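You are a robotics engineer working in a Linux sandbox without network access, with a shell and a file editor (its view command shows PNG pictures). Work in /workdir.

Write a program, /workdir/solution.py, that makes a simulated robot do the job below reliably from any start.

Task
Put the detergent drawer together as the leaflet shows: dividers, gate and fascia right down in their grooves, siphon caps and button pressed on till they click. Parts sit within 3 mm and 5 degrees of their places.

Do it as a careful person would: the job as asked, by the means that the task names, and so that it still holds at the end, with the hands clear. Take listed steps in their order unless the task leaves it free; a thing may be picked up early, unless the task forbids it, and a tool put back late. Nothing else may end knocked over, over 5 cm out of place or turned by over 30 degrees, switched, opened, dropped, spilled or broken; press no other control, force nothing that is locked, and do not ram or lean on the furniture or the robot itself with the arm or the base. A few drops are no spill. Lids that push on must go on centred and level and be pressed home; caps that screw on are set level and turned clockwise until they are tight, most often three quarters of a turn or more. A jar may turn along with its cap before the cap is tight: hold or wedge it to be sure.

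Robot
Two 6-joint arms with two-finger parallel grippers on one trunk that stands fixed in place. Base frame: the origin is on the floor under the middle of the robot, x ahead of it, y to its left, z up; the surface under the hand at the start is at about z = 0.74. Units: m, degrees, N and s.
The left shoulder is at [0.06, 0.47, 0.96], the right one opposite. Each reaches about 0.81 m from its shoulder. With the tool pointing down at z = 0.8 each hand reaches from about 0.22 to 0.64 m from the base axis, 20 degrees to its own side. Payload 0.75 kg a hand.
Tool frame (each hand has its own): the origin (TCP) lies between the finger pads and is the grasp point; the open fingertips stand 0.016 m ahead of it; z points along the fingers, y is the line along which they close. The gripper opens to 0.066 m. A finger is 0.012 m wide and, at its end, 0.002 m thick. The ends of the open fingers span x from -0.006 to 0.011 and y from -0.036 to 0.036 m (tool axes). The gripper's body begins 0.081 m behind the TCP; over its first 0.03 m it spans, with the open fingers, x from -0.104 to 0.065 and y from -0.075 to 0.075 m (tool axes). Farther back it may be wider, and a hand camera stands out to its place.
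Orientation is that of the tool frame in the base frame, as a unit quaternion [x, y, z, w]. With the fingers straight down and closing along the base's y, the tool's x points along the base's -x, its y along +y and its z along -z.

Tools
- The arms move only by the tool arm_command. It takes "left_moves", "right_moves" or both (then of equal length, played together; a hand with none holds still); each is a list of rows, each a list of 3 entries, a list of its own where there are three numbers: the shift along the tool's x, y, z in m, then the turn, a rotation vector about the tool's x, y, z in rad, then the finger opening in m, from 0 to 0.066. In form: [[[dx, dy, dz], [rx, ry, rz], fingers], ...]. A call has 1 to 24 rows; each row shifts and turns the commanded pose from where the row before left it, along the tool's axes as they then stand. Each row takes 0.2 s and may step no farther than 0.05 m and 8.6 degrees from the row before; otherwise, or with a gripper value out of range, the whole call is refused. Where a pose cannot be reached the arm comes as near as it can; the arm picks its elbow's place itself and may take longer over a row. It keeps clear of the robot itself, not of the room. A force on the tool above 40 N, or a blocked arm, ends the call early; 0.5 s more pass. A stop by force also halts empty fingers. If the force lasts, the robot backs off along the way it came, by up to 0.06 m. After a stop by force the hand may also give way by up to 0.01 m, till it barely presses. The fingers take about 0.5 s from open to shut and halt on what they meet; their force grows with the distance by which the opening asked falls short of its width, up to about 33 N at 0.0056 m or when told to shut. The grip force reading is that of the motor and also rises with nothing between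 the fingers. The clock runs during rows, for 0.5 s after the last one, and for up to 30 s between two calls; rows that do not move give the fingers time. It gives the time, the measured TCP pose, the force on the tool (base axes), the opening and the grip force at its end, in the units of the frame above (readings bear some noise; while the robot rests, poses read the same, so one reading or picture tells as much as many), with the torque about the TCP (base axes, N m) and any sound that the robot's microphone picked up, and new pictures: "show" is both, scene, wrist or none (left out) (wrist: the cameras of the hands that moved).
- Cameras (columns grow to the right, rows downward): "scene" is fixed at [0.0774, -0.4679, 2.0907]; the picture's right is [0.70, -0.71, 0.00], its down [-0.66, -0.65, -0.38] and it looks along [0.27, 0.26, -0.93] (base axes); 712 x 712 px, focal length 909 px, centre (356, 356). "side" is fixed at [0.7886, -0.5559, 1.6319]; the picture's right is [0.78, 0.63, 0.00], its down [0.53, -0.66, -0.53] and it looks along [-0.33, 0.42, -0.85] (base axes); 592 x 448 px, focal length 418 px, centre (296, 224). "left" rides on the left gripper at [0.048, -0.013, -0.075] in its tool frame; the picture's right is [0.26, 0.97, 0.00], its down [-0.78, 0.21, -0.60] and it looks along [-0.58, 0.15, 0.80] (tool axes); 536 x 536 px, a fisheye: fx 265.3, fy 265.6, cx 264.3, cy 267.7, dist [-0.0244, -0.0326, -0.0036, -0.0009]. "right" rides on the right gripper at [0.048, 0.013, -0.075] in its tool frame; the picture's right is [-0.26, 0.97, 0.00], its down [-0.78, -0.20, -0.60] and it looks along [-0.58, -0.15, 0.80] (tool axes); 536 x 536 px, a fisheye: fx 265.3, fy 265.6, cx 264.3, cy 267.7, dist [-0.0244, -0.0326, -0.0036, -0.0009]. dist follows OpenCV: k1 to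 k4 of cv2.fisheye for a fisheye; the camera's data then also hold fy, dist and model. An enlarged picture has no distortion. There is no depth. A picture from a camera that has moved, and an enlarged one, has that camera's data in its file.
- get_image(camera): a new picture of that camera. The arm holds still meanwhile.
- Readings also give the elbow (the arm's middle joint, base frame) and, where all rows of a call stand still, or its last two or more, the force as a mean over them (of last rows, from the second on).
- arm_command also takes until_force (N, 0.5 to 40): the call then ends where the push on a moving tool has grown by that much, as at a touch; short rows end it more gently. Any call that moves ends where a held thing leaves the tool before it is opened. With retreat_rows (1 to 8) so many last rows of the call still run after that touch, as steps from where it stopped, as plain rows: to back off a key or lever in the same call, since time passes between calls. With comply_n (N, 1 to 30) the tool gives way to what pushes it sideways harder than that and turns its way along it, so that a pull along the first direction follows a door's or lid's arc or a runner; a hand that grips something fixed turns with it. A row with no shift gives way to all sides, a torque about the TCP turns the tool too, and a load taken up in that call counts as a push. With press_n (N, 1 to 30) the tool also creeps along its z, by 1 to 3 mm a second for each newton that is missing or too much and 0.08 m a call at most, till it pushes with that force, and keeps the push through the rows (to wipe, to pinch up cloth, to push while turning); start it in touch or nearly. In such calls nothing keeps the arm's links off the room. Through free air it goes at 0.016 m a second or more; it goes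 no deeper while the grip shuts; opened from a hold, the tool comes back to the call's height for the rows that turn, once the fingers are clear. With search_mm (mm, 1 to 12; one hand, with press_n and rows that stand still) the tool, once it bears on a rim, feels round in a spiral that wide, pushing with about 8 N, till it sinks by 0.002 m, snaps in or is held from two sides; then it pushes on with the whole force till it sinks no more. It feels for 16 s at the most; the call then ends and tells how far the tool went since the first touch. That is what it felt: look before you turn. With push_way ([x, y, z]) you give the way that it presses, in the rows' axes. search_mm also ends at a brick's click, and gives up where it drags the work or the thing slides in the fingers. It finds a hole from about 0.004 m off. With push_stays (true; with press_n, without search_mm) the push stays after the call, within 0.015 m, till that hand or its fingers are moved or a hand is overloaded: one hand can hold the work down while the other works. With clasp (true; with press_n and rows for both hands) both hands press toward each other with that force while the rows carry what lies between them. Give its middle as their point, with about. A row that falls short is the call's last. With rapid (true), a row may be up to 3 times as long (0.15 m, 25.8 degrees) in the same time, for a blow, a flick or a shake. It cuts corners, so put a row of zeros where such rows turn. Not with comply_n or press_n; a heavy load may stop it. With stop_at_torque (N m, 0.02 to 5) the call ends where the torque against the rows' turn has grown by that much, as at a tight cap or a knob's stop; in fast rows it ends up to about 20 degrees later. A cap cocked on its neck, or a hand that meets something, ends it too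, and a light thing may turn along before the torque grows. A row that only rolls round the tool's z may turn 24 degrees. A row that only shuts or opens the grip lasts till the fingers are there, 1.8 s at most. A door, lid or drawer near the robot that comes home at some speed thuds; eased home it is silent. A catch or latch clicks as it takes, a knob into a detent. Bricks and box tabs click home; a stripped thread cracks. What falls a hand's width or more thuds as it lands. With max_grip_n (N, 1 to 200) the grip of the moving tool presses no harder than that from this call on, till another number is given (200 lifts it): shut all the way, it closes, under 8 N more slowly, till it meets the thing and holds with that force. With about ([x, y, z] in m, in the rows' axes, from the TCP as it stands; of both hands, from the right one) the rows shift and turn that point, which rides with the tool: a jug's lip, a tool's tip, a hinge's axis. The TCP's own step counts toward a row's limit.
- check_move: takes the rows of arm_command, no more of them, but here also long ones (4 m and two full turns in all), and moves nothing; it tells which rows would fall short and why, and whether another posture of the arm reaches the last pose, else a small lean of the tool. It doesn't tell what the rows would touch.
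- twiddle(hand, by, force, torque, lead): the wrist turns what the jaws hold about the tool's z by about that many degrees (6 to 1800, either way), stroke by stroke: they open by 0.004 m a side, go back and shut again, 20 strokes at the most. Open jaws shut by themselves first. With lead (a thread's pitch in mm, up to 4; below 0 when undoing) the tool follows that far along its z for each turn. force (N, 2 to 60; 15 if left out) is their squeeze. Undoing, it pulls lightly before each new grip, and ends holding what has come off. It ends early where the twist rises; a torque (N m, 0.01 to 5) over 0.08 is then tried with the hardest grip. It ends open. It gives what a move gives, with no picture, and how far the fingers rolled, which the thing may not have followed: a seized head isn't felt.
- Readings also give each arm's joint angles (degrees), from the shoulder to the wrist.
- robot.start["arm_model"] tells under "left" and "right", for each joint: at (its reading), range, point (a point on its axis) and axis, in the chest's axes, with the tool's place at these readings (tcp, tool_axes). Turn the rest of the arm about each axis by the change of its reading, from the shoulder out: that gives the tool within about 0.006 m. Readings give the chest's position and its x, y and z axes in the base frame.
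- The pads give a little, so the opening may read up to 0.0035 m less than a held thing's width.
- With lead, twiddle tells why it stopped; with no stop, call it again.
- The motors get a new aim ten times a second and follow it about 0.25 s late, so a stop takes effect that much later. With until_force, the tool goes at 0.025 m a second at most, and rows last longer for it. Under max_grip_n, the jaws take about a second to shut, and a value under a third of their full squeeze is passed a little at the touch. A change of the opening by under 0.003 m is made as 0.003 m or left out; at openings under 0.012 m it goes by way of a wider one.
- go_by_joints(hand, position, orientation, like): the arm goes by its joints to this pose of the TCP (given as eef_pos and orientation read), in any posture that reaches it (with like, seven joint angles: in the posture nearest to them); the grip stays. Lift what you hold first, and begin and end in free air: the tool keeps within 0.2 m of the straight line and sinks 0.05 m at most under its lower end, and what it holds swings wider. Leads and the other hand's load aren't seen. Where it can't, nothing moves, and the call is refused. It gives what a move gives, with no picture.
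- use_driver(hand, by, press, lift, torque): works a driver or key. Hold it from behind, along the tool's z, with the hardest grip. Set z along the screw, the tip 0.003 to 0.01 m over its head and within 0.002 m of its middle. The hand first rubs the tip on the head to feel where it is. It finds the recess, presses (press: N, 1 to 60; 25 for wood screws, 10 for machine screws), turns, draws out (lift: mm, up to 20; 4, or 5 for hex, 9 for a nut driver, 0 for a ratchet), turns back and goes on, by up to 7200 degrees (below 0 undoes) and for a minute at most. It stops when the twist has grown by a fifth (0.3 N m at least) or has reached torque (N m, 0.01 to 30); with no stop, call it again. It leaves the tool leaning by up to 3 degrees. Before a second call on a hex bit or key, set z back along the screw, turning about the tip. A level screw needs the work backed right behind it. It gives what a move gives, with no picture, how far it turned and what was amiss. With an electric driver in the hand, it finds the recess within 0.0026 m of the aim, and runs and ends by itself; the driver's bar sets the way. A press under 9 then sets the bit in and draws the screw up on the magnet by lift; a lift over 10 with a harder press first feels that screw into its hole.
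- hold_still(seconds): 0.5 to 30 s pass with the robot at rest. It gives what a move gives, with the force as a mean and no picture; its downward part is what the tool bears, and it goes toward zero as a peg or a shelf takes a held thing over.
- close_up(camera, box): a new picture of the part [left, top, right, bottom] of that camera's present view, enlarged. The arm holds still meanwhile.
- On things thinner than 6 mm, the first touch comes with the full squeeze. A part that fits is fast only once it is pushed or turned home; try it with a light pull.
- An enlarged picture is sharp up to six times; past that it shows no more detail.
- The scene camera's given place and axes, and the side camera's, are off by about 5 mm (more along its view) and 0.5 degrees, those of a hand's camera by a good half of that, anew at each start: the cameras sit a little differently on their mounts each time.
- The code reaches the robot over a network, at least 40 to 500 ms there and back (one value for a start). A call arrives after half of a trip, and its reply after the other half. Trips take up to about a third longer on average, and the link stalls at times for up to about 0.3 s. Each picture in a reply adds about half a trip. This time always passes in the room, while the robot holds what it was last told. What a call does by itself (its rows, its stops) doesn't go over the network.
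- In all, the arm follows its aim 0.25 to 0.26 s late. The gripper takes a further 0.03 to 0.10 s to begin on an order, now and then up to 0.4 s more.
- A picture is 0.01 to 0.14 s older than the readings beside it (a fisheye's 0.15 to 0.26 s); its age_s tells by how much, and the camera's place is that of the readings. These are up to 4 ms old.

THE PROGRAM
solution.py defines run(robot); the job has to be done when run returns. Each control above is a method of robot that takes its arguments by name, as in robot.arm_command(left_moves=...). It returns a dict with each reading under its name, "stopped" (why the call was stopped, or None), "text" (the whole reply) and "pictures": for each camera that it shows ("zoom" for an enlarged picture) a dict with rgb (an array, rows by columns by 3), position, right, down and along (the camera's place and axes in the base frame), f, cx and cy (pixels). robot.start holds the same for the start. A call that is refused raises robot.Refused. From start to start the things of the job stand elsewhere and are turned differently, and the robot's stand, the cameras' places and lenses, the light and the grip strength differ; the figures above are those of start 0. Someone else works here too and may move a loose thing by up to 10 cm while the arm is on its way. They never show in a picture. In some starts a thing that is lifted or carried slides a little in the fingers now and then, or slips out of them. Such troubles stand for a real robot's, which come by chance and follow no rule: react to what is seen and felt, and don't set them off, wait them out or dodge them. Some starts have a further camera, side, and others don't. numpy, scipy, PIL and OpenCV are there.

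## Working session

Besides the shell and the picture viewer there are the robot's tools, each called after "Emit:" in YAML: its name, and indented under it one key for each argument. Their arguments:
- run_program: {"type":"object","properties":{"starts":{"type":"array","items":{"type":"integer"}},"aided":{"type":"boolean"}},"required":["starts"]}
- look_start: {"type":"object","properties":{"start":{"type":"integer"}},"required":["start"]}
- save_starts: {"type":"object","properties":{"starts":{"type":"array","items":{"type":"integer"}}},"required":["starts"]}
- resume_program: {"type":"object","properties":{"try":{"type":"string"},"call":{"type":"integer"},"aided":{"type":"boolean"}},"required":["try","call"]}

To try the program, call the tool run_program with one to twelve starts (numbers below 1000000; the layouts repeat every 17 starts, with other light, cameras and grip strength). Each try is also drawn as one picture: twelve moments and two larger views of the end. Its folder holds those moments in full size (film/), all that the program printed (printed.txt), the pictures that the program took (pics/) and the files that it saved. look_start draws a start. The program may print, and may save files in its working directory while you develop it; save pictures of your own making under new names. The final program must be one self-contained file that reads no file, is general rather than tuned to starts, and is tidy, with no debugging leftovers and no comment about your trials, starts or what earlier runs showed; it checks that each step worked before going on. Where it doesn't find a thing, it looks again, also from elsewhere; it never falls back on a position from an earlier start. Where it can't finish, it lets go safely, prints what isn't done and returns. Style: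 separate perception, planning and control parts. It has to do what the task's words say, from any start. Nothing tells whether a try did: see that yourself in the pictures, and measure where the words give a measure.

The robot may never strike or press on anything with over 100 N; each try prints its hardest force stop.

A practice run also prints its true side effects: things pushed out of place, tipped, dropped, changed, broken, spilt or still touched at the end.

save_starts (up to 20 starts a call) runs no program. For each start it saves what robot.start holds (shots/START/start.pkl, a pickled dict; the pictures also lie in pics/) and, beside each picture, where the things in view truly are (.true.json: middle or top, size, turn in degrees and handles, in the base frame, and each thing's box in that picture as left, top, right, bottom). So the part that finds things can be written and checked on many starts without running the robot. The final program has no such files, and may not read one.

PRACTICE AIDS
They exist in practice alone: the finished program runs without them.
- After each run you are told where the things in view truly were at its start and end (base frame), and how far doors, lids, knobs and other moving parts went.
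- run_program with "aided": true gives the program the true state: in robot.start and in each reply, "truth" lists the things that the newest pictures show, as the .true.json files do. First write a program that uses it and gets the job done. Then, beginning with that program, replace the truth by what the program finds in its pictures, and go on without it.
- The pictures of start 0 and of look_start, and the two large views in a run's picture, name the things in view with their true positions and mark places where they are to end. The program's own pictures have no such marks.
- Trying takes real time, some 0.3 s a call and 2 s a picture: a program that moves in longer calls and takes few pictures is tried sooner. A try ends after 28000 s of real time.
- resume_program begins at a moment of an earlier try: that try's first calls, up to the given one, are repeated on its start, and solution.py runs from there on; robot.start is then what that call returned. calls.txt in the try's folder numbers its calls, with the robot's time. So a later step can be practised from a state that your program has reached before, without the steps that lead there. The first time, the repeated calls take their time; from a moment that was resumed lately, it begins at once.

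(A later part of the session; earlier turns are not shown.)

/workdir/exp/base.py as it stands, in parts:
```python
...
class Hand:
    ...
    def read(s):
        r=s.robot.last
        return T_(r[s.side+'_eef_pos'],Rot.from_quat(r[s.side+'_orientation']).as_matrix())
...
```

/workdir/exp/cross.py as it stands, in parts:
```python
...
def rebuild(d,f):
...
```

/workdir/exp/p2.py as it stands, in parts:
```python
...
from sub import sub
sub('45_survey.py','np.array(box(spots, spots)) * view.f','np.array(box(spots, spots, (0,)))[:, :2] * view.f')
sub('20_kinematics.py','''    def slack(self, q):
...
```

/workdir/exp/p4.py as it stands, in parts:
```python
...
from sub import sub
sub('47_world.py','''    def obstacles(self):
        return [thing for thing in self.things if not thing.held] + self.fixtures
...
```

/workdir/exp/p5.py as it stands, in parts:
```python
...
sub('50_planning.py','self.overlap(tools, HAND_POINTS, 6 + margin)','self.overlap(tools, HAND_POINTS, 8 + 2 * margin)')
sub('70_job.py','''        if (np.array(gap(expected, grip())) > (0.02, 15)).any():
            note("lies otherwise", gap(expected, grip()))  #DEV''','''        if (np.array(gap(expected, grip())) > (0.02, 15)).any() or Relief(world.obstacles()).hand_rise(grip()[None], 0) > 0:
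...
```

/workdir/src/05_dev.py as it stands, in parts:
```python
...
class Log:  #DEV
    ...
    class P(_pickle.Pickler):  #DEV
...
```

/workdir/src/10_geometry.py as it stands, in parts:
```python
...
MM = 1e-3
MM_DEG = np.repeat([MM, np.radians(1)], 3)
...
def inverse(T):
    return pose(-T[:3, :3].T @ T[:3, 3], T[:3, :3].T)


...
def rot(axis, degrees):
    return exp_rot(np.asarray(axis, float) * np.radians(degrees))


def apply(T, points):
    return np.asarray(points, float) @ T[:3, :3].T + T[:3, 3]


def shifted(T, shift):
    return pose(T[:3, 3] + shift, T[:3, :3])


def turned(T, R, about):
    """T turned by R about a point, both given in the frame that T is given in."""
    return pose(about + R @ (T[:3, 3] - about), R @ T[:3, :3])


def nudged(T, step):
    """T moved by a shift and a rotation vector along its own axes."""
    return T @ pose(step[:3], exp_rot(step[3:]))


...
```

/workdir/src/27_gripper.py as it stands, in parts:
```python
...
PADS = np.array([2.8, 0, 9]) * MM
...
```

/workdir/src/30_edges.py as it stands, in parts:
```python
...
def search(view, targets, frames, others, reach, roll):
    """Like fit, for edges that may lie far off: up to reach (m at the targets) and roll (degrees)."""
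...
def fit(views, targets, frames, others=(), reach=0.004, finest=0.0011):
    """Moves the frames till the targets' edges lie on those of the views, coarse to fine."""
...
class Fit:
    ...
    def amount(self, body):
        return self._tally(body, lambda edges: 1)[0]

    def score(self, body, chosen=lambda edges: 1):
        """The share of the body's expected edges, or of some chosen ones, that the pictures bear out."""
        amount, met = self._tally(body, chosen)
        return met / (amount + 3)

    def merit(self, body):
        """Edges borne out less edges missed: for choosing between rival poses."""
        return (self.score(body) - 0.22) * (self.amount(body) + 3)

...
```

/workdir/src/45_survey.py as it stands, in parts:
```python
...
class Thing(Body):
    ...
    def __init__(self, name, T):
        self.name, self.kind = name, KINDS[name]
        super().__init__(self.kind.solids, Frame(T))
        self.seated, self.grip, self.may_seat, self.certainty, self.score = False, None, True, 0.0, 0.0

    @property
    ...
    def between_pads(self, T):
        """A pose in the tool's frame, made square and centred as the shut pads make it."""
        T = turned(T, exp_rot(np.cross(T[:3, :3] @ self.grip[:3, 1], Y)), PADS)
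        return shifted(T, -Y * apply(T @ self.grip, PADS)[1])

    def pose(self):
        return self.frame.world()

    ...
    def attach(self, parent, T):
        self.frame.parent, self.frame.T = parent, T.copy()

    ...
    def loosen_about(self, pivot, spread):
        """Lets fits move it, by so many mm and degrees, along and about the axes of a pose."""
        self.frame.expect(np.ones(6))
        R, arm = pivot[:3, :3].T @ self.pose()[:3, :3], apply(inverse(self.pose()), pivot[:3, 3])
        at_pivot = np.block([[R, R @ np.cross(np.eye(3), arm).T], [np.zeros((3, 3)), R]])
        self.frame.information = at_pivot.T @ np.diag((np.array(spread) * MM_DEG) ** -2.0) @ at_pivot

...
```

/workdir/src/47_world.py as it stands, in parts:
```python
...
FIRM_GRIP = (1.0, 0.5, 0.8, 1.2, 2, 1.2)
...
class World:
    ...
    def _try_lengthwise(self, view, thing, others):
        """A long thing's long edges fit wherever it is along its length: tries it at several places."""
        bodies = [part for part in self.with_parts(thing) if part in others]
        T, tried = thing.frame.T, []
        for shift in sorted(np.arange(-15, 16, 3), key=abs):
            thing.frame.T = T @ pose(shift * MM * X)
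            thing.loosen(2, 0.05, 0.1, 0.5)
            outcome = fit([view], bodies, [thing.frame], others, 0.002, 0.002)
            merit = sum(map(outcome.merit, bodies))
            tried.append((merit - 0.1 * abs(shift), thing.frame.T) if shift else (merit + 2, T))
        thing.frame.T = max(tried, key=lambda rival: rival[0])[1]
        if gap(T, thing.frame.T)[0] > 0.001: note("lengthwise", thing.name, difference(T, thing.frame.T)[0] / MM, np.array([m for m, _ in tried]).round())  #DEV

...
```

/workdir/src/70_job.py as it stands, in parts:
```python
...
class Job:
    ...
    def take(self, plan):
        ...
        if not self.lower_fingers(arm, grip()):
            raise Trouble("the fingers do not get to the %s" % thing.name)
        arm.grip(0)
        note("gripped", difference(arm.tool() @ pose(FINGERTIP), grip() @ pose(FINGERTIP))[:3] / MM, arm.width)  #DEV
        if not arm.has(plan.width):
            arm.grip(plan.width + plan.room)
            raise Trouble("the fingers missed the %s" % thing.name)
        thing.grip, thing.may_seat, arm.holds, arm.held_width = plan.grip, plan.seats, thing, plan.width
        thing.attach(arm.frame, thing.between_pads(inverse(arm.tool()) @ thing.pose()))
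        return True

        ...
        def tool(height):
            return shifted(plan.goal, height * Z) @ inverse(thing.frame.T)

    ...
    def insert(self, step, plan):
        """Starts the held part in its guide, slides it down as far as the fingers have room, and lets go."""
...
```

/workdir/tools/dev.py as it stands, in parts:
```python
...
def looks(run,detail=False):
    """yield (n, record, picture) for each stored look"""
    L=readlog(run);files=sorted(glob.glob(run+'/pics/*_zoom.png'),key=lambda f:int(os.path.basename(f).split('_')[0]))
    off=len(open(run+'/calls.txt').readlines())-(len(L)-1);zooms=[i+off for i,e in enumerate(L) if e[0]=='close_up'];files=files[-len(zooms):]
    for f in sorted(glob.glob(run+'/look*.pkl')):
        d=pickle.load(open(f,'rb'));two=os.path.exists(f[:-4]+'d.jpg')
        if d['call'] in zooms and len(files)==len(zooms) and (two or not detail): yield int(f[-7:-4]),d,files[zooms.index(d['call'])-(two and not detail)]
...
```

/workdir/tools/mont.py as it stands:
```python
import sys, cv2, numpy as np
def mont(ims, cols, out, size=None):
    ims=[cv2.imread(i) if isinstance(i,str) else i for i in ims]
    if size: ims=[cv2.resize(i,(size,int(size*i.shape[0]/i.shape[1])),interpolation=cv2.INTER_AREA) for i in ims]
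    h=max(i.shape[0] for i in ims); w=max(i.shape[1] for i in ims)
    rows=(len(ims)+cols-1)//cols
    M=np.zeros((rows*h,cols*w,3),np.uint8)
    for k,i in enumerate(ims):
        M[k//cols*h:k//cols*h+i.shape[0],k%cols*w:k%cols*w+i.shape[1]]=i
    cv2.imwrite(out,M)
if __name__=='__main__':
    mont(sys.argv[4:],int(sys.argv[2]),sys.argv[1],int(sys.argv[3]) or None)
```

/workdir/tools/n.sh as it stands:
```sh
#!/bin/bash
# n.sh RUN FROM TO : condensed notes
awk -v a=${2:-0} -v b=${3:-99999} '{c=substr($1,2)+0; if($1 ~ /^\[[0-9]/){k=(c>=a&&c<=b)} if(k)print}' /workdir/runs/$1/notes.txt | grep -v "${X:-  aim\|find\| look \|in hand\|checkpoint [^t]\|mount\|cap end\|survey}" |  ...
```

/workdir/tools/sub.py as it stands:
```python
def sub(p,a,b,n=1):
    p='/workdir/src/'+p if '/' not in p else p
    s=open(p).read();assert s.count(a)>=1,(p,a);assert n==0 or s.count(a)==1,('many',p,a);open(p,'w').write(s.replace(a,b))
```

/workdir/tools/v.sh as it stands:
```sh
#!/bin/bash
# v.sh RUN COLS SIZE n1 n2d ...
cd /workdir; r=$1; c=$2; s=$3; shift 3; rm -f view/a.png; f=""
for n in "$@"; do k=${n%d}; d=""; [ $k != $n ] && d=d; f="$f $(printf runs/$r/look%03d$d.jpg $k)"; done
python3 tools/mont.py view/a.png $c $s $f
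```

```bash
cd /workdir && cat exp/inhand.py; cat exp/cross.py | head -40; cat tools/dev.py | head -90; grep -n "def merit" -A12 src/30_edges.py; grep -n "def expect" -B12 -A14 src/*.py | head -60
```

```text
import sys,re,glob,numpy as np,collections
NAMES=__import__("os").environ.get("P","long divider").split(",")
np.set_printoptions(precision=1,suppress=True,linewidth=200)
cnt=collections.Counter()
for run in sorted(sum([glob.glob('runs/%s*'%a) for a in sys.argv[1:]],[])):
    try: L=open(run+'/notes.txt').read().splitlines()
    except: continue
    name=None;k=0;out=[]
    for i,l in enumerate(L):
        m=re.match(r'\[(\d+) \d+s\] +(.*)',l)
        if not m: continue
        t=m.group(2)
        if t.startswith('take'):
            if out and (len(sys.argv)<9): print(run[5:],name,' '.join(out))
            name=re.match(r'take ([a-z ]+?) (left|right)',t).group(1);k=0;out=[]
        elif t.startswith('in hand') or t.startswith('slid in'):
            r=np.array(t[t.index('[')+1:t.index(']')].split(),float);k+=t.startswith('in');cnt[name]+=t.startswith('in')
            if name in NAMES and (np.abs(r[:3]).max()>2 or np.abs(r[3:]).max(initial=0)>2): out.append('%d%s(%s)'%(k,'s'*(len(r)==3),','.join('%.0f'%v for v in (r[[0,2,4]] if len(r)==6 else r[[0,2]]))))
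    if out: print(run[5:],name,' '.join(out))
print(cnt)
import sys,time;sys.path.insert(0,'tools')
from dev import *
globals().update(load_src('47'))
def rebuild(d,f):
    tool=Frame(d['tool']);cam=Frame(inverse(d['tool'])@d['camera'],tool)
    v=View(pic(f),cam);v.blockers=[Body(finger_shapes(d['width']),tool)]
    th=[]
    for name,T,h,s in d['things']:
        t=Thing(name,T);t.grip,t.seated=(inverse(T)@d["tool"] if h else None),s;th.append(t)
    D=[t for t in th if t.name=='drawer']
    for t in th:
        if t.held: t.attach(tool,inverse(tool.T)@t.pose())
        elif t.seated and D: t.attach(D[0].frame,inverse(D[0].pose())@t.pose())
    return tool,v,th,D and D[0]
if __name__=='__main__':
  for run in sys.argv[1:]:
    for n,d,f in looks(run):
        if n%3: continue
        tool,v,th,D=rebuild(d,f)
        if not D or D.held: continue
        T=D.frame.T;out=[];t0=time.time()
        for dx in (0,-3,3,-6,6,-9,9,-12,12):
            D.frame.T=T@pose((dx*MM,0,0));D.loosen(2,.05,.1,.5)
            o=fit([v],[t for t in th if D.frame in t.frame.chain()],[D.frame],th,0.002,0.002)
            out.append((o.merit(D),difference(T,D.frame.T)[0]/MM,o.score(D),o.score(D,lambda e:np.abs(e.along[:,0])<.5),o._tally(D,lambda e:np.abs(e.along[:,0])<.5)[0]))
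        out=np.array(out);b=out[:,0].argmax();riv=out[np.abs(out[:,1]-out[b,1])>1.5]
        if out[0,4]>10: print(run[-7:],n,'here',out[0].round(2),'best',out[b].round(2) if abs(out[b,1]-out[0,1])>1 else '', 'rival',riv[riv[:,0].argmax()][[0,1,3]].round(2) if len(riv) else '',round(time.time()-t0,1))
import glob, json, os, sys, pickle
import numpy as np, cv2
np.set_printoptions(precision=3,suppress=True,linewidth=170)
def load_src(upto='99'):
    g={'__name__':'sol'}
    for f in sorted(glob.glob('/workdir/src/*.py')):
        if os.path.basename(f)[:2]<=upto: exec(compile(open(f).read(),f,'exec'),g)
    g.pop('__name__');return g
def pic(path):
    d=json.load(open(path[:-4]+'.json'));d['rgb']=cv2.imread(path)[:,:,::-1].copy();d['path']=path
    return d
def campose(p):
    T=np.eye(4);R=np.c_[p['right'],p['down'],p['along']];u,_,v=np.linalg.svd(R);T[:3,:3]=u@v;T[:3,3]=p['position'];return T
def draw(view,groups,scale=1,crop=None):
    im=cv2.resize(view.rgb[:,:,::-1],None,fx=scale,fy=scale,interpolation=cv2.INTER_CUBIC)
    for g in groups:
        if g.view is not view: continue
        T=g.body.frame.world();px=view.project(g.points@T[:3,:3].T+T[:3,3]);s=g.support(1.2*g.pitch)
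        for p,q in zip(px,s):
            c=(0,200,0) if q>0.4 else (0,0,255)
            cv2.circle(im,tuple(int(v) for v in ((p+0.5)*scale-0.5)*16),int(16*max(1,scale*0.6)),c,-1,cv2.LINE_AA,4)
    return im
def readlog(run):
    out=[];f=open(run+'/log.pkl','rb')
    while True:
        try: out.append(pickle.load(f))
        except EOFError: return out
sys.path.insert(0,'/workdir/tools')
from mont import mont
def looks(run,detail=False):
    """yield (n, record, picture) for each stored look"""
    L=readlog(run);files=sorted(glob.glob(run+'/pics/*_zoom.png'),key=lambda f:int(os.path.basename(f).split('_')[0]))
    off=len(open(run+'/calls.txt').readlines())-(len(L)-1);zooms=[i+off for i,e in enumerate(L) if e[0]=='close_up'];files=files[-len(zooms):]
    for f in sorted(glob.glob(run+'/look*.pkl')):
        d=pickle.load(open(f,'rb'));two=os.path.exists(f[:-4]+'d.jpg')
        if d['call'] in zooms and len(files)==len(zooms) and (two or not detail): yield int(f[-7:-4]),d,files[zooms.index(d['call'])-(two and not detail)]
class Replay:
    """fake robot that hands out the stored pictures of a run from a call on"""
    Refused=KeyError
    def __init__(s,run,call):
        s.L=readlog(run);s.i=call;s.start=s.L[0][2]
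        zf=sorted(glob.glob(run+'/pics/*_zoom.png'),key=lambda f:int(os.path.basename(f).split('_')[0]))
        sf=sorted(glob.glob(run+'/pics/*_scene.png'),key=lambda f:int(os.path.basename(f).split('_')[0]))
        zi=[i for i,e in enumerate(s.L) if e[0]=='close_up'];si=[i for i,e in enumerate(s.L) if e[0]=='get_image']
        s.files=dict(zip(zi[::-1],zf[::-1]));s.files.update(zip(si[::-1],sf[::-1]));s.surveys=si
    def nxt(s,name,key):
        s.i+=1
        while s.L[s.i][0]!=name: s.i+=1
        r=dict(s.L[s.i][2]);p=dict(r['pictures'][key]);p['rgb']=cv2.imread(s.files[s.i])[:,:,::-1].copy();r['pictures']={key:p};return r
    def get_image(s,camera): return s.nxt('get_image',camera)
    def close_up(s,camera,box): return s.nxt('close_up','zoom')
def state(G,run,call):
    class R:
        Refused=KeyError
    return G['restore'](R(),'/workdir/runs/%s/state%03d.pkl'%(run,call))
381:    def merit(self, body):
382-        """Edges borne out less edges missed: for choosing between rival poses."""
383-        return (self.score(body) - 0.22) * (self.amount(body) + 3)
384-
385-    def spread(self, frame):
386-        k = 6 * self.frames.index(frame)
387-        return np.sqrt(np.diag(self.covariance)[k:k + 6]) / MM_DEG
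src/30_edges.py-7-LIGHTNESS = np.array([0.33, 0.95, 0.45, 0.40, 0.50, np.nan, 0.62, 0.33, np.nan, np.nan, 0.05])
src/30_edges.py-8-
src/30_edges.py-9-
src/30_edges.py-10-class Frame:
src/30_edges.py-11-    """A pose relative to a parent frame (or the room), with how well it is known."""
src/30_edges.py-12-
src/30_edges.py-13-    def __init__(self, T, parent=None, spread=None):
src/30_edges.py-14-        self.T, self.parent = T.copy(), parent
src/30_edges.py-15-        self.expected, self.information = None, None
src/30_edges.py-16-        if spread is not None:
src/30_edges.py-17-            self.expect(spread)
src/30_edges.py-18-
src/30_edges.py:19:    def expect(self, spread, T=None):
src/30_edges.py-20-        """Lets fits move the frame; spread is in mm and degrees along its own axes."""
src/30_edges.py-21-        if T is not None:
src/30_edges.py-22-            self.T = T.copy()
src/30_edges.py-23-        sigma = np.asarray(spread, float) * MM_DEG
src/30_edges.py-24-        self.expected, self.information = self.T.copy(), np.diag(sigma ** -2.0)
src/30_edges.py-25-
src/30_edges.py-26-    def world(self):
src/30_edges.py-27-        return self.T if self.parent is None else self.parent.world() @ self.T
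src/30_edges.py-28-
src/30_edges.py-29-    def chain(self):
src/30_edges.py-30-        return [self] + (self.parent.chain() if self.parent else [])
src/30_edges.py-31-
src/30_edges.py-32-
src/30_edges.py-33-class Body:
```

```bash
cd /workdir && ls runs; grep -h "in hand" runs/036*/notes.txt | grep -v "slid" | grep -v "\[ *-\?0\. *-\?0\. *-\?0\. *-\?0\. *-\?0\. *-\?0\.\]" | wc -l;  grep -h "in hand" runs/036*/notes.txt | wc -l; grep "in hand" runs/036*/notes.txt | grep -v "\[ *-\?0\. *-\?0\. *-\?0\. *-\?0\. *-\?0\. *-\?0\.\]" | sed 's/runs.036_start//;s/.notes.txt//' | head -70
```

```text
030_start17
030_start18
030_start19
030_start8
031_start0
031_start1
031_start14
031_start18
031_start5
031_start6
031_start7
031_start8
032_start0
033_start8
034_start1
034_start14
034_start2
034_start3
034_start4
034_start6
034_start7
034_start9
035_start1
035_start10
035_start11
035_start12
035_start13
035_start14
035_start15
035_start16
035_start4
035_start6
036_start34
036_start36
036_start37
036_start39
036_start40
036_start42
036_start49
036_start50
13
307
34:[47 77s]   in hand [ -0.07  -0.21   0.4   -0.58 -10.96   0.26]
34:[133 228s]   in hand [ 2.2   0.25 -0.3  -0.1  -3.26  0.3 ]
34:[182 302s]   in hand [-0.32  0.28 -0.23 -0.32 -0.88 -0.35]
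34:[322 560s]   in hand [-0.95 -0.31  1.27 -0.17 -1.86  0.38]
34:[357 625s] slid in hand [-1.17 -0.07  1.97]
34:[401 703s]   in hand [ 1.75 -0.11  2.87  0.58  0.99 -0.16]
34:[410 712s]   in hand [ 0.17 -0.02 -0.15 -0.07 -0.73  0.02]
36:[387 727s]   in hand [ 0.45 -0.08 -0.03 -0.78 -0.91 -0.1 ]
37:[262 559s]   in hand [ 1.53 -0.14 -2.7  -0.06  2.22  0.22]
37:[416 882s]   in hand [ 3.76 -0.04 -2.35  0.88  7.82 -1.26]
39:[36 58s]   in hand [ -8.39   0.65 -11.1   -0.55   2.53   1.01]
39:[58 91s]   in hand [  0.31   0.51   6.92   0.91 -14.68  -2.21]
39:[61 96s] slid in hand [-0.91  0.2   9.97]
39:[84 131s] slid in hand [-0.51  0.09  3.87]
39:[100 151s] slid in hand [-0.4   0.06  2.14]
39:[107 160s]   in hand [ 6.34 -0.25 -0.58 -0.18  6.17  0.12]
39:[425 703s] slid in hand [ 0.64  0.02 -2.54]
39:[501 836s] slid in hand [-1.96  0.15  0.58]
42:[264 474s] slid in hand [ 1.05 -0.1  -2.  ]
49:[319 650s] slid in hand [ 3.12 -0.09 -3.51]
49:[411 830s] slid in hand [ 1.69  0.03 -2.96]
50:[36 68s]   in hand [-0.16  1.27  6.88 -0.69 -5.53 -0.4 ]
50:[36 68s] slid in hand [-1.03  0.29  6.03]
50:[273 562s] slid in hand [ 2.94 -0.01 -2.65]
50:[348 706s] slid in hand [ 1.76 -0.12 -1.75]
50:[398 813s] slid in hand [-1.26 -0.01  2.28]
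50:[425 867s] slid in hand [-0.23 -0.06  2.79]
```

```bash
cd /workdir && cat > exp/ih2.py <<'EOF'
import sys,re;sys.path.insert(0,'tools');sys.path.insert(0,'exp')
from cross import *
np.set_printoptions(precision=1,suppress=True,linewidth=200)
def jumps(run):
    L=open('runs/%s/notes.txt'%run).read().splitlines();out=[]
    for i,l in enumerate(L):
        if '  in hand' in l:
            r=np.array(l[l.index('[',5)+1:l.rindex(']')].split(),float)
            if np.abs(r[:3]).max()>2 or abs(r[4])>3:
                n=[int(re.search(r'look (\d+)',m).group(1)) for m in L[i:i+4] if re.search(r'\] look (\d+)',m)]
                if n: out.append((n[0],r))
    return out
for run in sys.argv[1:]:
    J=dict(jumps(run))
    if not J: continue
    R={n:(d,f) for n,d,f in looks('runs/'+run)};D={n:(d,f) for n,d,f in looks('runs/'+run,True)}
    for n,r in J.items():
        if n not in R or n-1 not in R: continue
        d,f=D.get(n,R[n]);tool,v,th,_=rebuild(d,f);H=[t for t in th if t.held]
        if not H: continue
        t=H[0];p=R[n-1][0];P=[x for x in p['things'] if x[2]]
        after=t.frame.T
        if P: before=inverse(p['tool'])@P[0][1]
        else: before=inverse(nudged(pose(PADS),r*MM_DEG)@inverse(pose(PADS)))@after
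        res=[]
        for T in (before,after):
            t.frame.T=T;t.loosen_about(tool.T@pose(PADS),FIRM_GRIP);o=fit([v],[t],[t.frame],th,.002,.001);res.append((o.merit(t),o.score(t),o.amount(t)))
        print(run,n,t.name,'first' if not P else '',r[[0,2,4]],np.array(res).round(2).tolist())
EOF
python3 exp/ih2.py $(ls runs | grep -E "^03[456]") 2>&1 | tail -70
```

```text
034_start14 102 button  [ 0.7  2.  -8.1] [[36.05, 0.54, 108.09], [21.82, 0.45, 93.61]]
034_start3 117 button first [ 8.7 -6.8 -5.7] [[-12.0, 0.09, 89.43], [49.06, 0.57, 136.25]]
034_start4 66 short divider  [-0.2  1.1  4.6] [[3.36, 0.34, 24.2], [7.2, 0.45, 28.69]]
034_start7 10 long divider  [-0.5 -2.3  7.7] [[-5.32, 0.17, 93.81], [28.7, 0.45, 123.17]]
034_start7 79 cap  [ 1.2  2.5 -0. ] [[18.51, 0.73, 33.29], [23.63, 0.83, 35.89]]
034_start7 101 cap  [ 0.2  2.7 -2.3] [[22.79, 0.54, 68.42], [27.84, 0.61, 67.9]]
034_start7 121 button first [ 1.5 -2.2 -1.2] [[20.89, 0.46, 84.36], [16.4, 0.37, 105.3]]
034_start7 153 button  [2.7 3.1 0.8] [[-3.96, 0.1, 30.46], [13.7, 0.49, 48.18]]
034_start9 13 long divider  [-0.4 -0.8  7.6] [[-5.77, 0.17, 113.05], [22.43, 0.4, 120.31]]
034_start9 14 long divider  [-0.4 -0.5  5.3] [[5.86, 0.27, 118.09], [32.89, 0.46, 133.87]]
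034_start9 19 long divider  [ 0.4 -0.1  7.4] [[17.19, 0.34, 140.03], [37.58, 0.47, 146.17]]
034_start9 113 button  [ 1.3 -2.8  1.7] [[19.29, 0.55, 55.95], [15.75, 0.48, 57.98]]
035_start1 93 button  [  0.4   2.3 -14.2] [[10.44, 0.42, 48.12], [13.02, 0.49, 45.54]]
035_start1 115 fascia first [ 3.2  4.6 -5.5] [[7.8, 0.3, 97.02], [22.97, 0.45, 98.49]]
035_start12 66 cap first [ 1.5 -0.5 -5.2] [[28.85, 0.64, 66.33], [41.25, 0.8, 68.04]]
035_start13 116 button first [-0.8 -1.6  8.6] [[13.49, 0.33, 121.46], [32.22, 0.5, 111.37]]
035_start13 123 button  [-1.7  5.8  3.5] [[9.29, 0.41, 44.74], [12.73, 0.49, 43.8]]
035_start13 126 button  [ 2.3 -5.8 -4.7] [[15.95, 0.58, 41.47], [19.09, 0.46, 76.06]]
035_start13 133 button  [-1.9  6.2  6.5] [[10.91, 0.46, 42.45], [10.91, 0.53, 32.71]]
035_start13 140 button  [ 1.5 -4.3 -8.2] [[9.62, 0.5, 31.56], [20.96, 0.59, 53.94]]
035_start13 154 fascia first [-6.1  1.4  1.3] [[22.08, 0.46, 89.16], [31.78, 0.61, 77.7]]
035_start15 110 button first [ 2.7 -3.5 -1.9] [[25.27, 0.41, 127.66], [43.01, 0.54, 129.95]]
035_start15 111 button  [ 1.8  2.4 -0.2] [[4.5, 0.29, 60.41], [22.42, 0.57, 60.59]]
035_start15 131 fascia  [  1.7   0.5 -18.5] [[4.57, 0.27, 83.66], [31.45, 0.74, 57.24]]
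035_start16 93 button first [-2.7  3.9  1.5] [[-2.35, 0.19, 90.83], [5.82, 0.29, 75.55]]
035_start16 94 button  [-1.2  0.5  7.5] [[-2.71, 0.19, 74.74], [0.59, 0.23, 69.63]]
036_start34 10 long divider  [ -0.1   0.4 -11. ] [[-7.03, 0.14, 80.37], [25.26, 0.54, 76.36]]
036_start34 38 short divider  [ 2.2 -0.3 -3.3] [[0.96, 0.32, 6.48], [2.71, 0.5, 6.8]]
036_start34 118 button  [1.8 2.9 1. ] [[-2.58, 0.16, 36.99], [12.51, 0.49, 43.8]]
036_start37 68 cap first [ 1.5 -2.7  2.2] [[28.9, 0.61, 71.23], [39.79, 0.76, 70.42]]
036_start37 109 button first [ 3.8 -2.4  7.8] [[-4.96, 0.18, 116.21], [40.23, 0.53, 128.23]]
036_start39 4 long divider first [ -8.4 -11.1   2.5] [[36.51, 0.48, 135.4], [59.79, 0.65, 137.56]]
036_start39 14 long divider  [  0.3   6.9 -14.7] [[-8.28, 0.12, 81.71], [4.12, 0.27, 81.11]]
036_start39 34 long divider  [ 6.3 -0.6  6.2] [[7.64, 0.31, 83.64], [15.76, 0.4, 86.1]]
036_start50 4 long divider first [-0.2  6.9 -5.5] [[-0.08, 0.22, 144.17], [66.09, 0.68, 141.49]]
```

```bash
cd /workdir && rm -f view/a.png; tools/v.sh 036_start39 3 620 3 4 4d 5 5d 6d; tools/n.sh 036_start39 20 70 | cut -c1-170 | head -50
```

```text
[23 38s] take long divider right -1.76 lean 15.0 [13.11 0. 42.49] 0.003 0.013
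[33 55s] gripped [ 0.32 0.4 -0.73] 0.001
[39 66s] rel [-9.09 0.2 37.23 -8.88 0.59 27.53] 14.5
[41 69s] rel [-11.6 0.32 8.73 -11.22 -1.23 21.72] 3.0
[44 73s] rel [-5.69 -1.09 1.39 -5.41 1.74 12.19] 2.3
[46 76s] rel [-5.56 0.25 1.85 -5.36 0.81 11.14] 1.7
[48 78s] rel [-5.56 0.58 1.9 -5.37 -0.1 11.21] 1.7
[50 81s] rel [-5.8 -0.3 0.28 -5.42 -0.78 13.27] 2.8
[52 83s] rel [-5.79 0.09 -0.16 -5.4 -0.28 13.08] 3.0
[54 86s] rel [-5.58 -0.05 0.52 -5.28 0.56 12.13] 2.5
[56 88s] rel [-5.47 -0.24 2.26 -5.35 -0.29 9.69] 1.4
[58 91s] rel [-18.18 3.87 -36.04 -6.83 -5.83 33.53] 32.8
[61 96s] rel [-5.85 -1.04 32.89 -4.25 4.85 6.89] 14.9
[63 99s] rel [-3.19 -0.28 2.42 -3.18 0.79 1.82] 3.2
[67 106s] rel [-3.2 -0.02 3.74 -3.16 -0.26 7.83] 1.3
[69 109s] lengthwise drawer 1.659 [92. 76. 95. 70. 77. 62. 77. 56. 72. 55. 73.]
[69 109s] rel [-4.52 -0.13 -7.69 -4.47 0.65 -3.16] 7.0[ WARN:0@0.019] global loadsave.cpp:275 findDecoder imread_('runs/036_start39/look005d.jpg'): can't open/read file: check file path/integrity
[ WARN:0@0.020] global loadsave.cpp:275 findDecoder imread_('runs/036_start39/look006d.jpg'): can't open/read file: check file path/integrity
Traceback (most recent call last):
  File "/workdir/tools/mont.py", line 12, in <module>
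    mont(sys.argv[4:],int(sys.argv[2]),sys.argv[1],int(sys.argv[3]) or None)
    ~~~~^^^^^^^^^^^^^^^^^^^^^^^^^^^^^^^^^^^^^^^^^^^^^^^^^^^^^^^^^^^^^^^^^^^^
  File "/workdir/tools/mont.py", line 4, in mont
    if size: ims=[cv2.resize(i,(size,int(size*i.shape[0]/i.shape[1])),interpolation=cv2.INTER_AREA) for i in ims]
                                              ^^^^^^^
AttributeError: 'NoneType' object has no attribute 'shape'
```

View /workdir/view/a.png

```text
The path /workdir/view/a.png does not exist. Please provide a valid path.
```

```bash
cd /workdir && rm -f view/a.png; ls runs/036_start39/look00[2-7]*.jpg; tools/v.sh 036_start39 3 620 3 4 4d 5 6 7
```

```text
runs/036_start39/look002.jpg
runs/036_start39/look003.jpg
runs/036_start39/look004.jpg
runs/036_start39/look004d.jpg
runs/036_start39/look005.jpg
runs/036_start39/look006.jpg
runs/036_start39/look007.jpg
```

View /workdir/view/a.png

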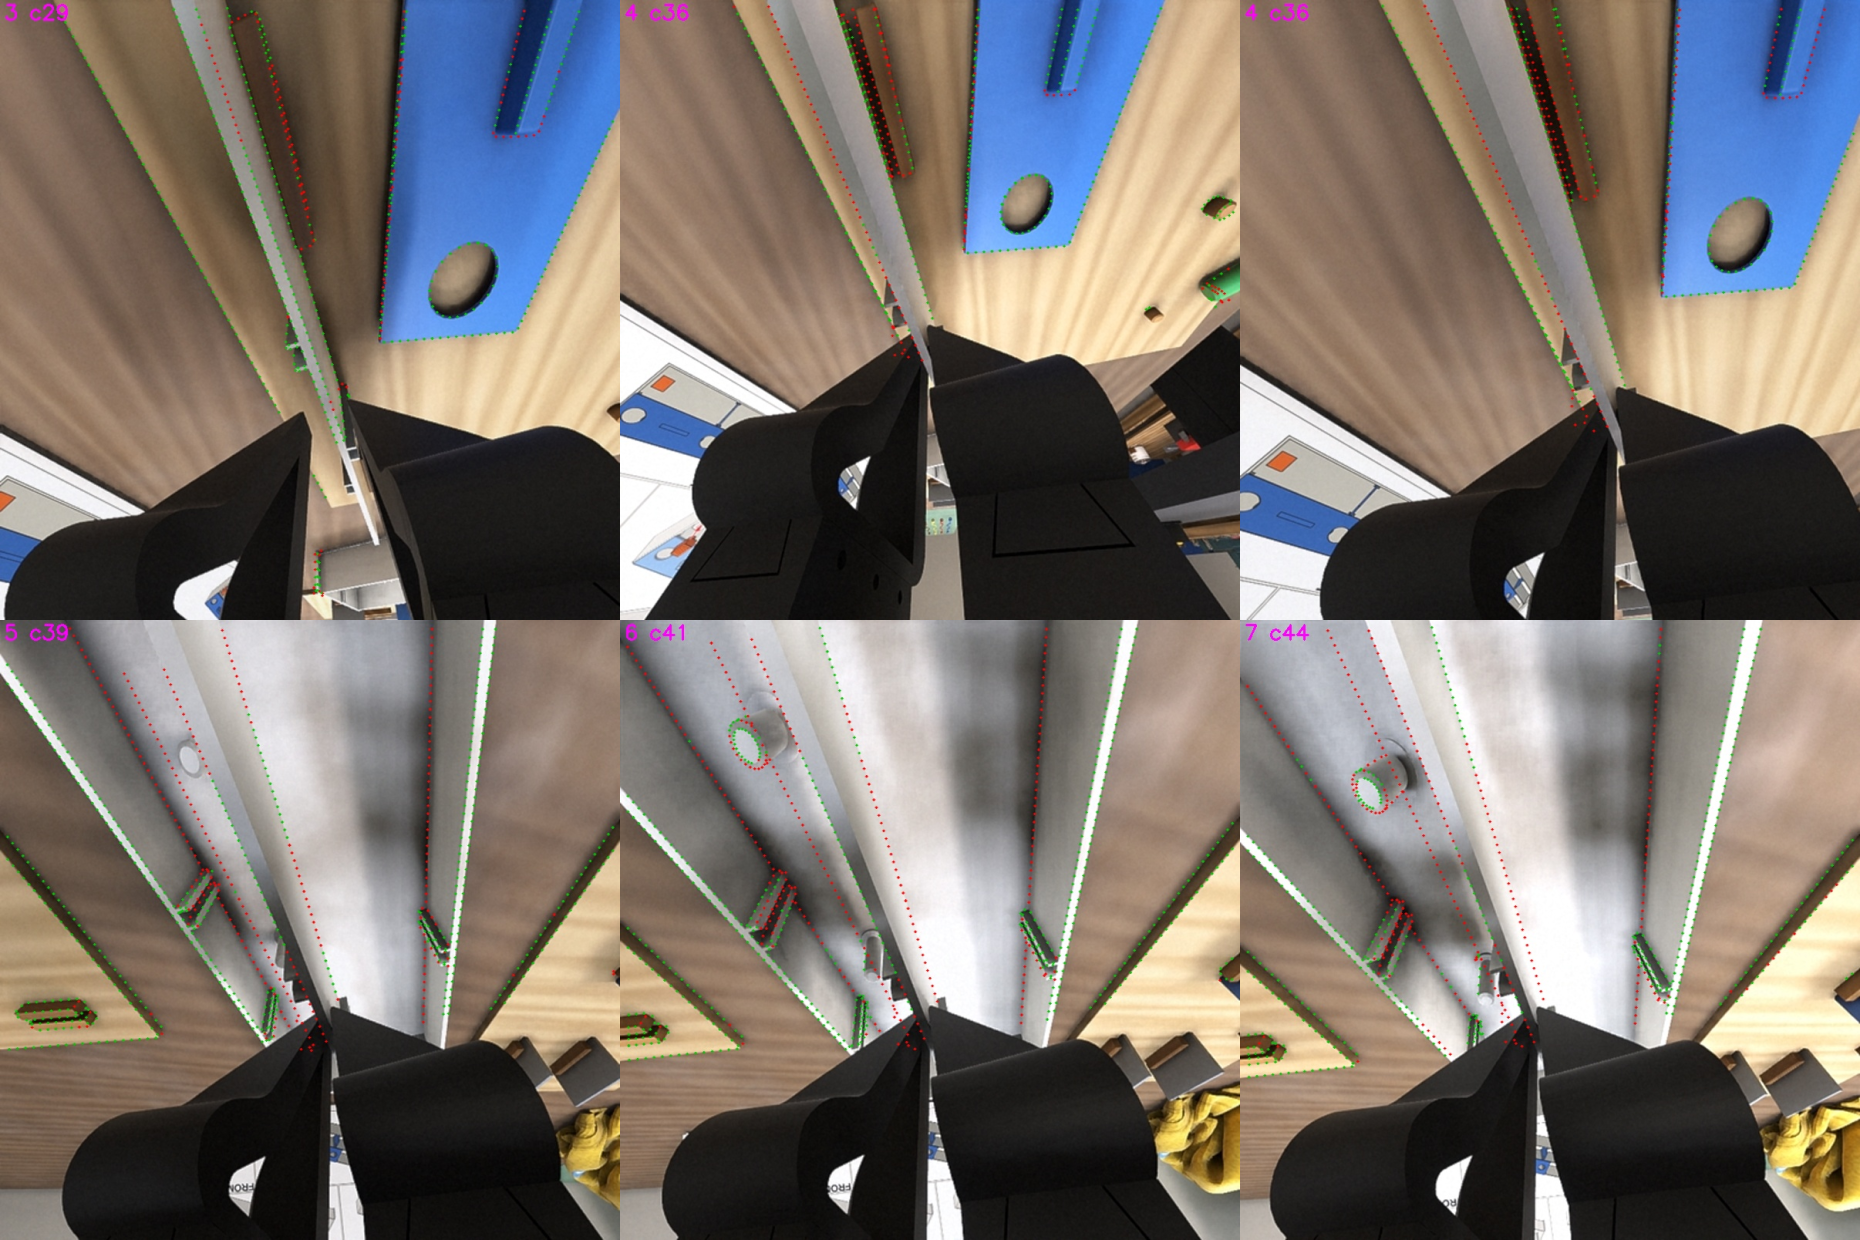

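```bash
cd /workdir && cat > exp/p6.py <<'EOF'
import sys;sys.path.insert(0,'/workdir/tools')
from sub import sub
sub('47_world.py','''        thing.frame.T = T
        thing.loosen_about(pads, (3, 0.5, 2, 1.5, 6, 1.5))
        for angle, across, along in itertools.product((0, -4, 4, -9, 9), (0, -4, 4), (0, 4)):
            thing.frame.T = turned(shifted(T, np.array([across, 0, along]) * MM), rot(Y, angle), PADS)
            merit = fit([view], [thing], [thing.frame], others, 0.002, 0.001).merit(thing)
            best = max(best, (merit, thing.frame.T), key=lambda rival: rival[0])
''','''        thing.frame.T = thing.as_gripped
        thing.loosen_about(pads, FIRM_GRIP)
        merit = fit([view], [thing], [thing.frame], others, 0.002, 0.001).merit(thing)
        best = max(best, (merit, thing.frame.T), key=lambda rival: rival[0])
        thing.frame.T = T
        thing.loosen_about(pads, (3, 0.5, 2, 1.5, 6, 1.5))
        for angle, across, along in itertools.product((0, -4, 4, -9, 9), (0, -4, 4), (0, 4)):
            thing.frame.T = turned(shifted(T, np.array([across, 0, along]) * MM), rot(Y, angle), PADS)
            merit = fit([view], [thing], [thing.frame], others, 0.002, 0.001).merit(thing)
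            slid = norm(apply(thing.frame.T @ inverse(T), PADS) - PADS) / MM
            best = max(best, (merit - 0.25 * slid ** 2, thing.frame.T), key=lambda rival: rival[0])
''')
sub('45_survey.py','''        self.seated, self.grip, self.may_seat, self.certainty, self.score = False, None, True, 0.0, 0.0
''','''        self.seated, self.may_seat, self.certainty, self.score = False, True, 0.0, 0.0
        self.grip = self.as_gripped = None
''')
sub('70_job.py','''        thing.attach(arm.frame, thing.between_pads(inverse(arm.tool()) @ thing.pose()))
''','''        thing.as_gripped = thing.between_pads(inverse(arm.tool()) @ thing.pose())
        thing.attach(arm.frame, thing.as_gripped)
''')
EOF
python3 exp/p6.py; tools/n.sh 036_start39 540 600 | cut -c1-200 | head -50; tools/n.sh 036_start36 440 470 | cut -c1-200
```

```text
[542 912s] rel [-0.03 0.55 3.98 -0.03 0.55 3.98] 0.8
[545 914s] rel [ 0.31 -0.1 -4.72 0.31 -0.1 -4.72] 0.4
[545 914s] down 0.002
[548 917s] rel [ 0.07 -0.17 -10.24 0.07 -0.17 -10.24] 0.2
[551 922s] off seat button 0.43 [ 0.1 -0.06 1.26] 1.324
[555 931s] off seat button 0.55 [-0.09 -0.12 1.09] 1.121
[559 940s] SOUND ['heard: snap']
[559 940s] pressed 9 0.0 [ 0.82 0.5 -6.28] [-1.75 -1.45 9.96]
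[563 945s] off seat button 0.34 [-0.11 -0.01 0.38] 0.437
[563 945s] next fascia None -inf best -inf
[567 960s] take fascia left -4.63 lean 45.0 [-21.83 58.5 27.8 ] 0.033 0.013
[570 965s] lengthwise drawer -3.978 [18. 17. 15. 18. 17. 18. 18. 16. 17. 12. 15.]
[574 972s] gripped [-0.07 -2.13 0.25] 0.032
[575 975s] STOPPED left stopped in row 6 (left hand): the held thing left the tool; the commanded pose is now the measured one [-0.1 -0.7 -0.4] []
[575 975s] TROUBLE the left arm was stopped: stopped in row 6 (left hand): the held thing left the tool; the commanded pose is now the measured one
[575 975s] checkpoint trouble
[587 987s] next fascia None -inf best -inf
[590 1002s] take fascia left -4.62 lean 45.0 [-21.83 -58.5 27.8 ] 0.033 0.013
[597 1014s] gripped [-0.42 -1.14 -0.24] 0.032
[600 1016s] set down at [0.47 0.32 0.74] [0. 0. 1.]
[443 840s] take fascia left -3.14 lean 16.0 [-6. 5.03 69.97] 0.012 0.013
[451 853s] gripped [-0.55 -1.04 -1.09] 0.011
[454 856s] TROUBLE the left arm cannot go that way
[454 856s] checkpoint trouble
[464 866s] next fascia -3.9 -3.9 best -1.0
[467 878s] slide to [ 0.46 -0.04] 3.561 4
[467 878s] take drawer right -1.68 lean 0.0 [-72.2 -56.5 46. ] 0.003 0.013
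```

```bash
cd /workdir && cat exp/dry.py | head -50; (time python3 exp/dry.py 036_start40 036_start50) 2>&1 | tail -30
```

```text
"""dry run of the planner with perfect execution: dry.py RUN[:call[:seed]] ..."""
import sys,time;sys.path.insert(0,'tools')
from dev import *
G=load_src();globals().update(G)
def shuffle(J,rng):
    w=J.world;c=w.loose()+[w.drawer]
    for t in rng.choice(c,min(3,len(c)),replace=False):
        rel=Relief(w.obstacles(but=w.with_parts(t)))
        for _ in range(200):
            T=shifted(turned(t.pose(),rot(Z,rng.uniform(-25,25)),t.middle()),np.r_[rng.uniform(-.07,.07,2),0])
            P=apply(T,footprint(t.kind.corners)) if t.name=='drawer' else apply(T,t.kind.skin);g=ground(w.boards,P)
            if t.name=='drawer': g[:]=TABLE
            if (rel.under(P,4)<g+.002).all() and g.min()==g.max() and P[:,0].min()>w.edge[0]+.02 and P[:,0].max()<.68 and P[:,1].min()>-.58:
                t.frame.T=T if t.name=='drawer' else come_to_rest(t.kind,T,w.boards);break
for a in sys.argv[1:]:
    run,call,seed=(a.split(':')+['19',''][len(a.split(':'))-1:])
    call=int(call) if call!='19' else min(int(f[-7:-4]) for f in glob.glob('runs/%s/state*.pkl'%run))
    J,ex=state(G,run,call);w=J.world;out=[];t0=time.time()
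    for t in w.things:
        if not hasattr(t,'grip'): t.grip=None
    for arm in J.arms: arm.snags=[]
    if seed: shuffle(J,np.random.default_rng(int(seed)))
    for step in J.steps:
        if step.done: continue
        done=[];s=step.name[:2]+':'
        try:
            while len(done)<10:
                what,plan=plan_next(w,J.arms,J.steps,step,done);done.append(what);t=plan.thing
                if what=='slide': t.frame.T=plan.goal;s+='S'
                elif what!='seat': t.attach(None,plan.goal);t.square_up();t.grip=plan.arm.holds=None;s+='D' if t.name==step.name else 'C(%s)'%t.name[:2]
                else: t.attach(w.drawer.frame,inverse(w.drawer.pose())@plan.goal);t.seated=step.done=True;t.grip=plan.arm.holds=None;s+='%.0f'%-plan.quality;break
            else: raise Trouble('LOOP')
        except Trouble as e: out.append(s+' FAIL '+str(e));break
        out.append(s)
    print(a,' '.join(out),round(time.time()-t0),flush=True)
036_start40 lo:1 sh:4 sh:C(fa)3 ga:1 ca:3 ca:5 co:2 bu:D3 fa:S1 27
036_start50 lo:1 sh:S3 sh:3 ga:S4 ca:SSSSSSSSSS FAIL LOOP 78

real	1m45.875s
user	1m42.463s
sys	0m3.575s
```

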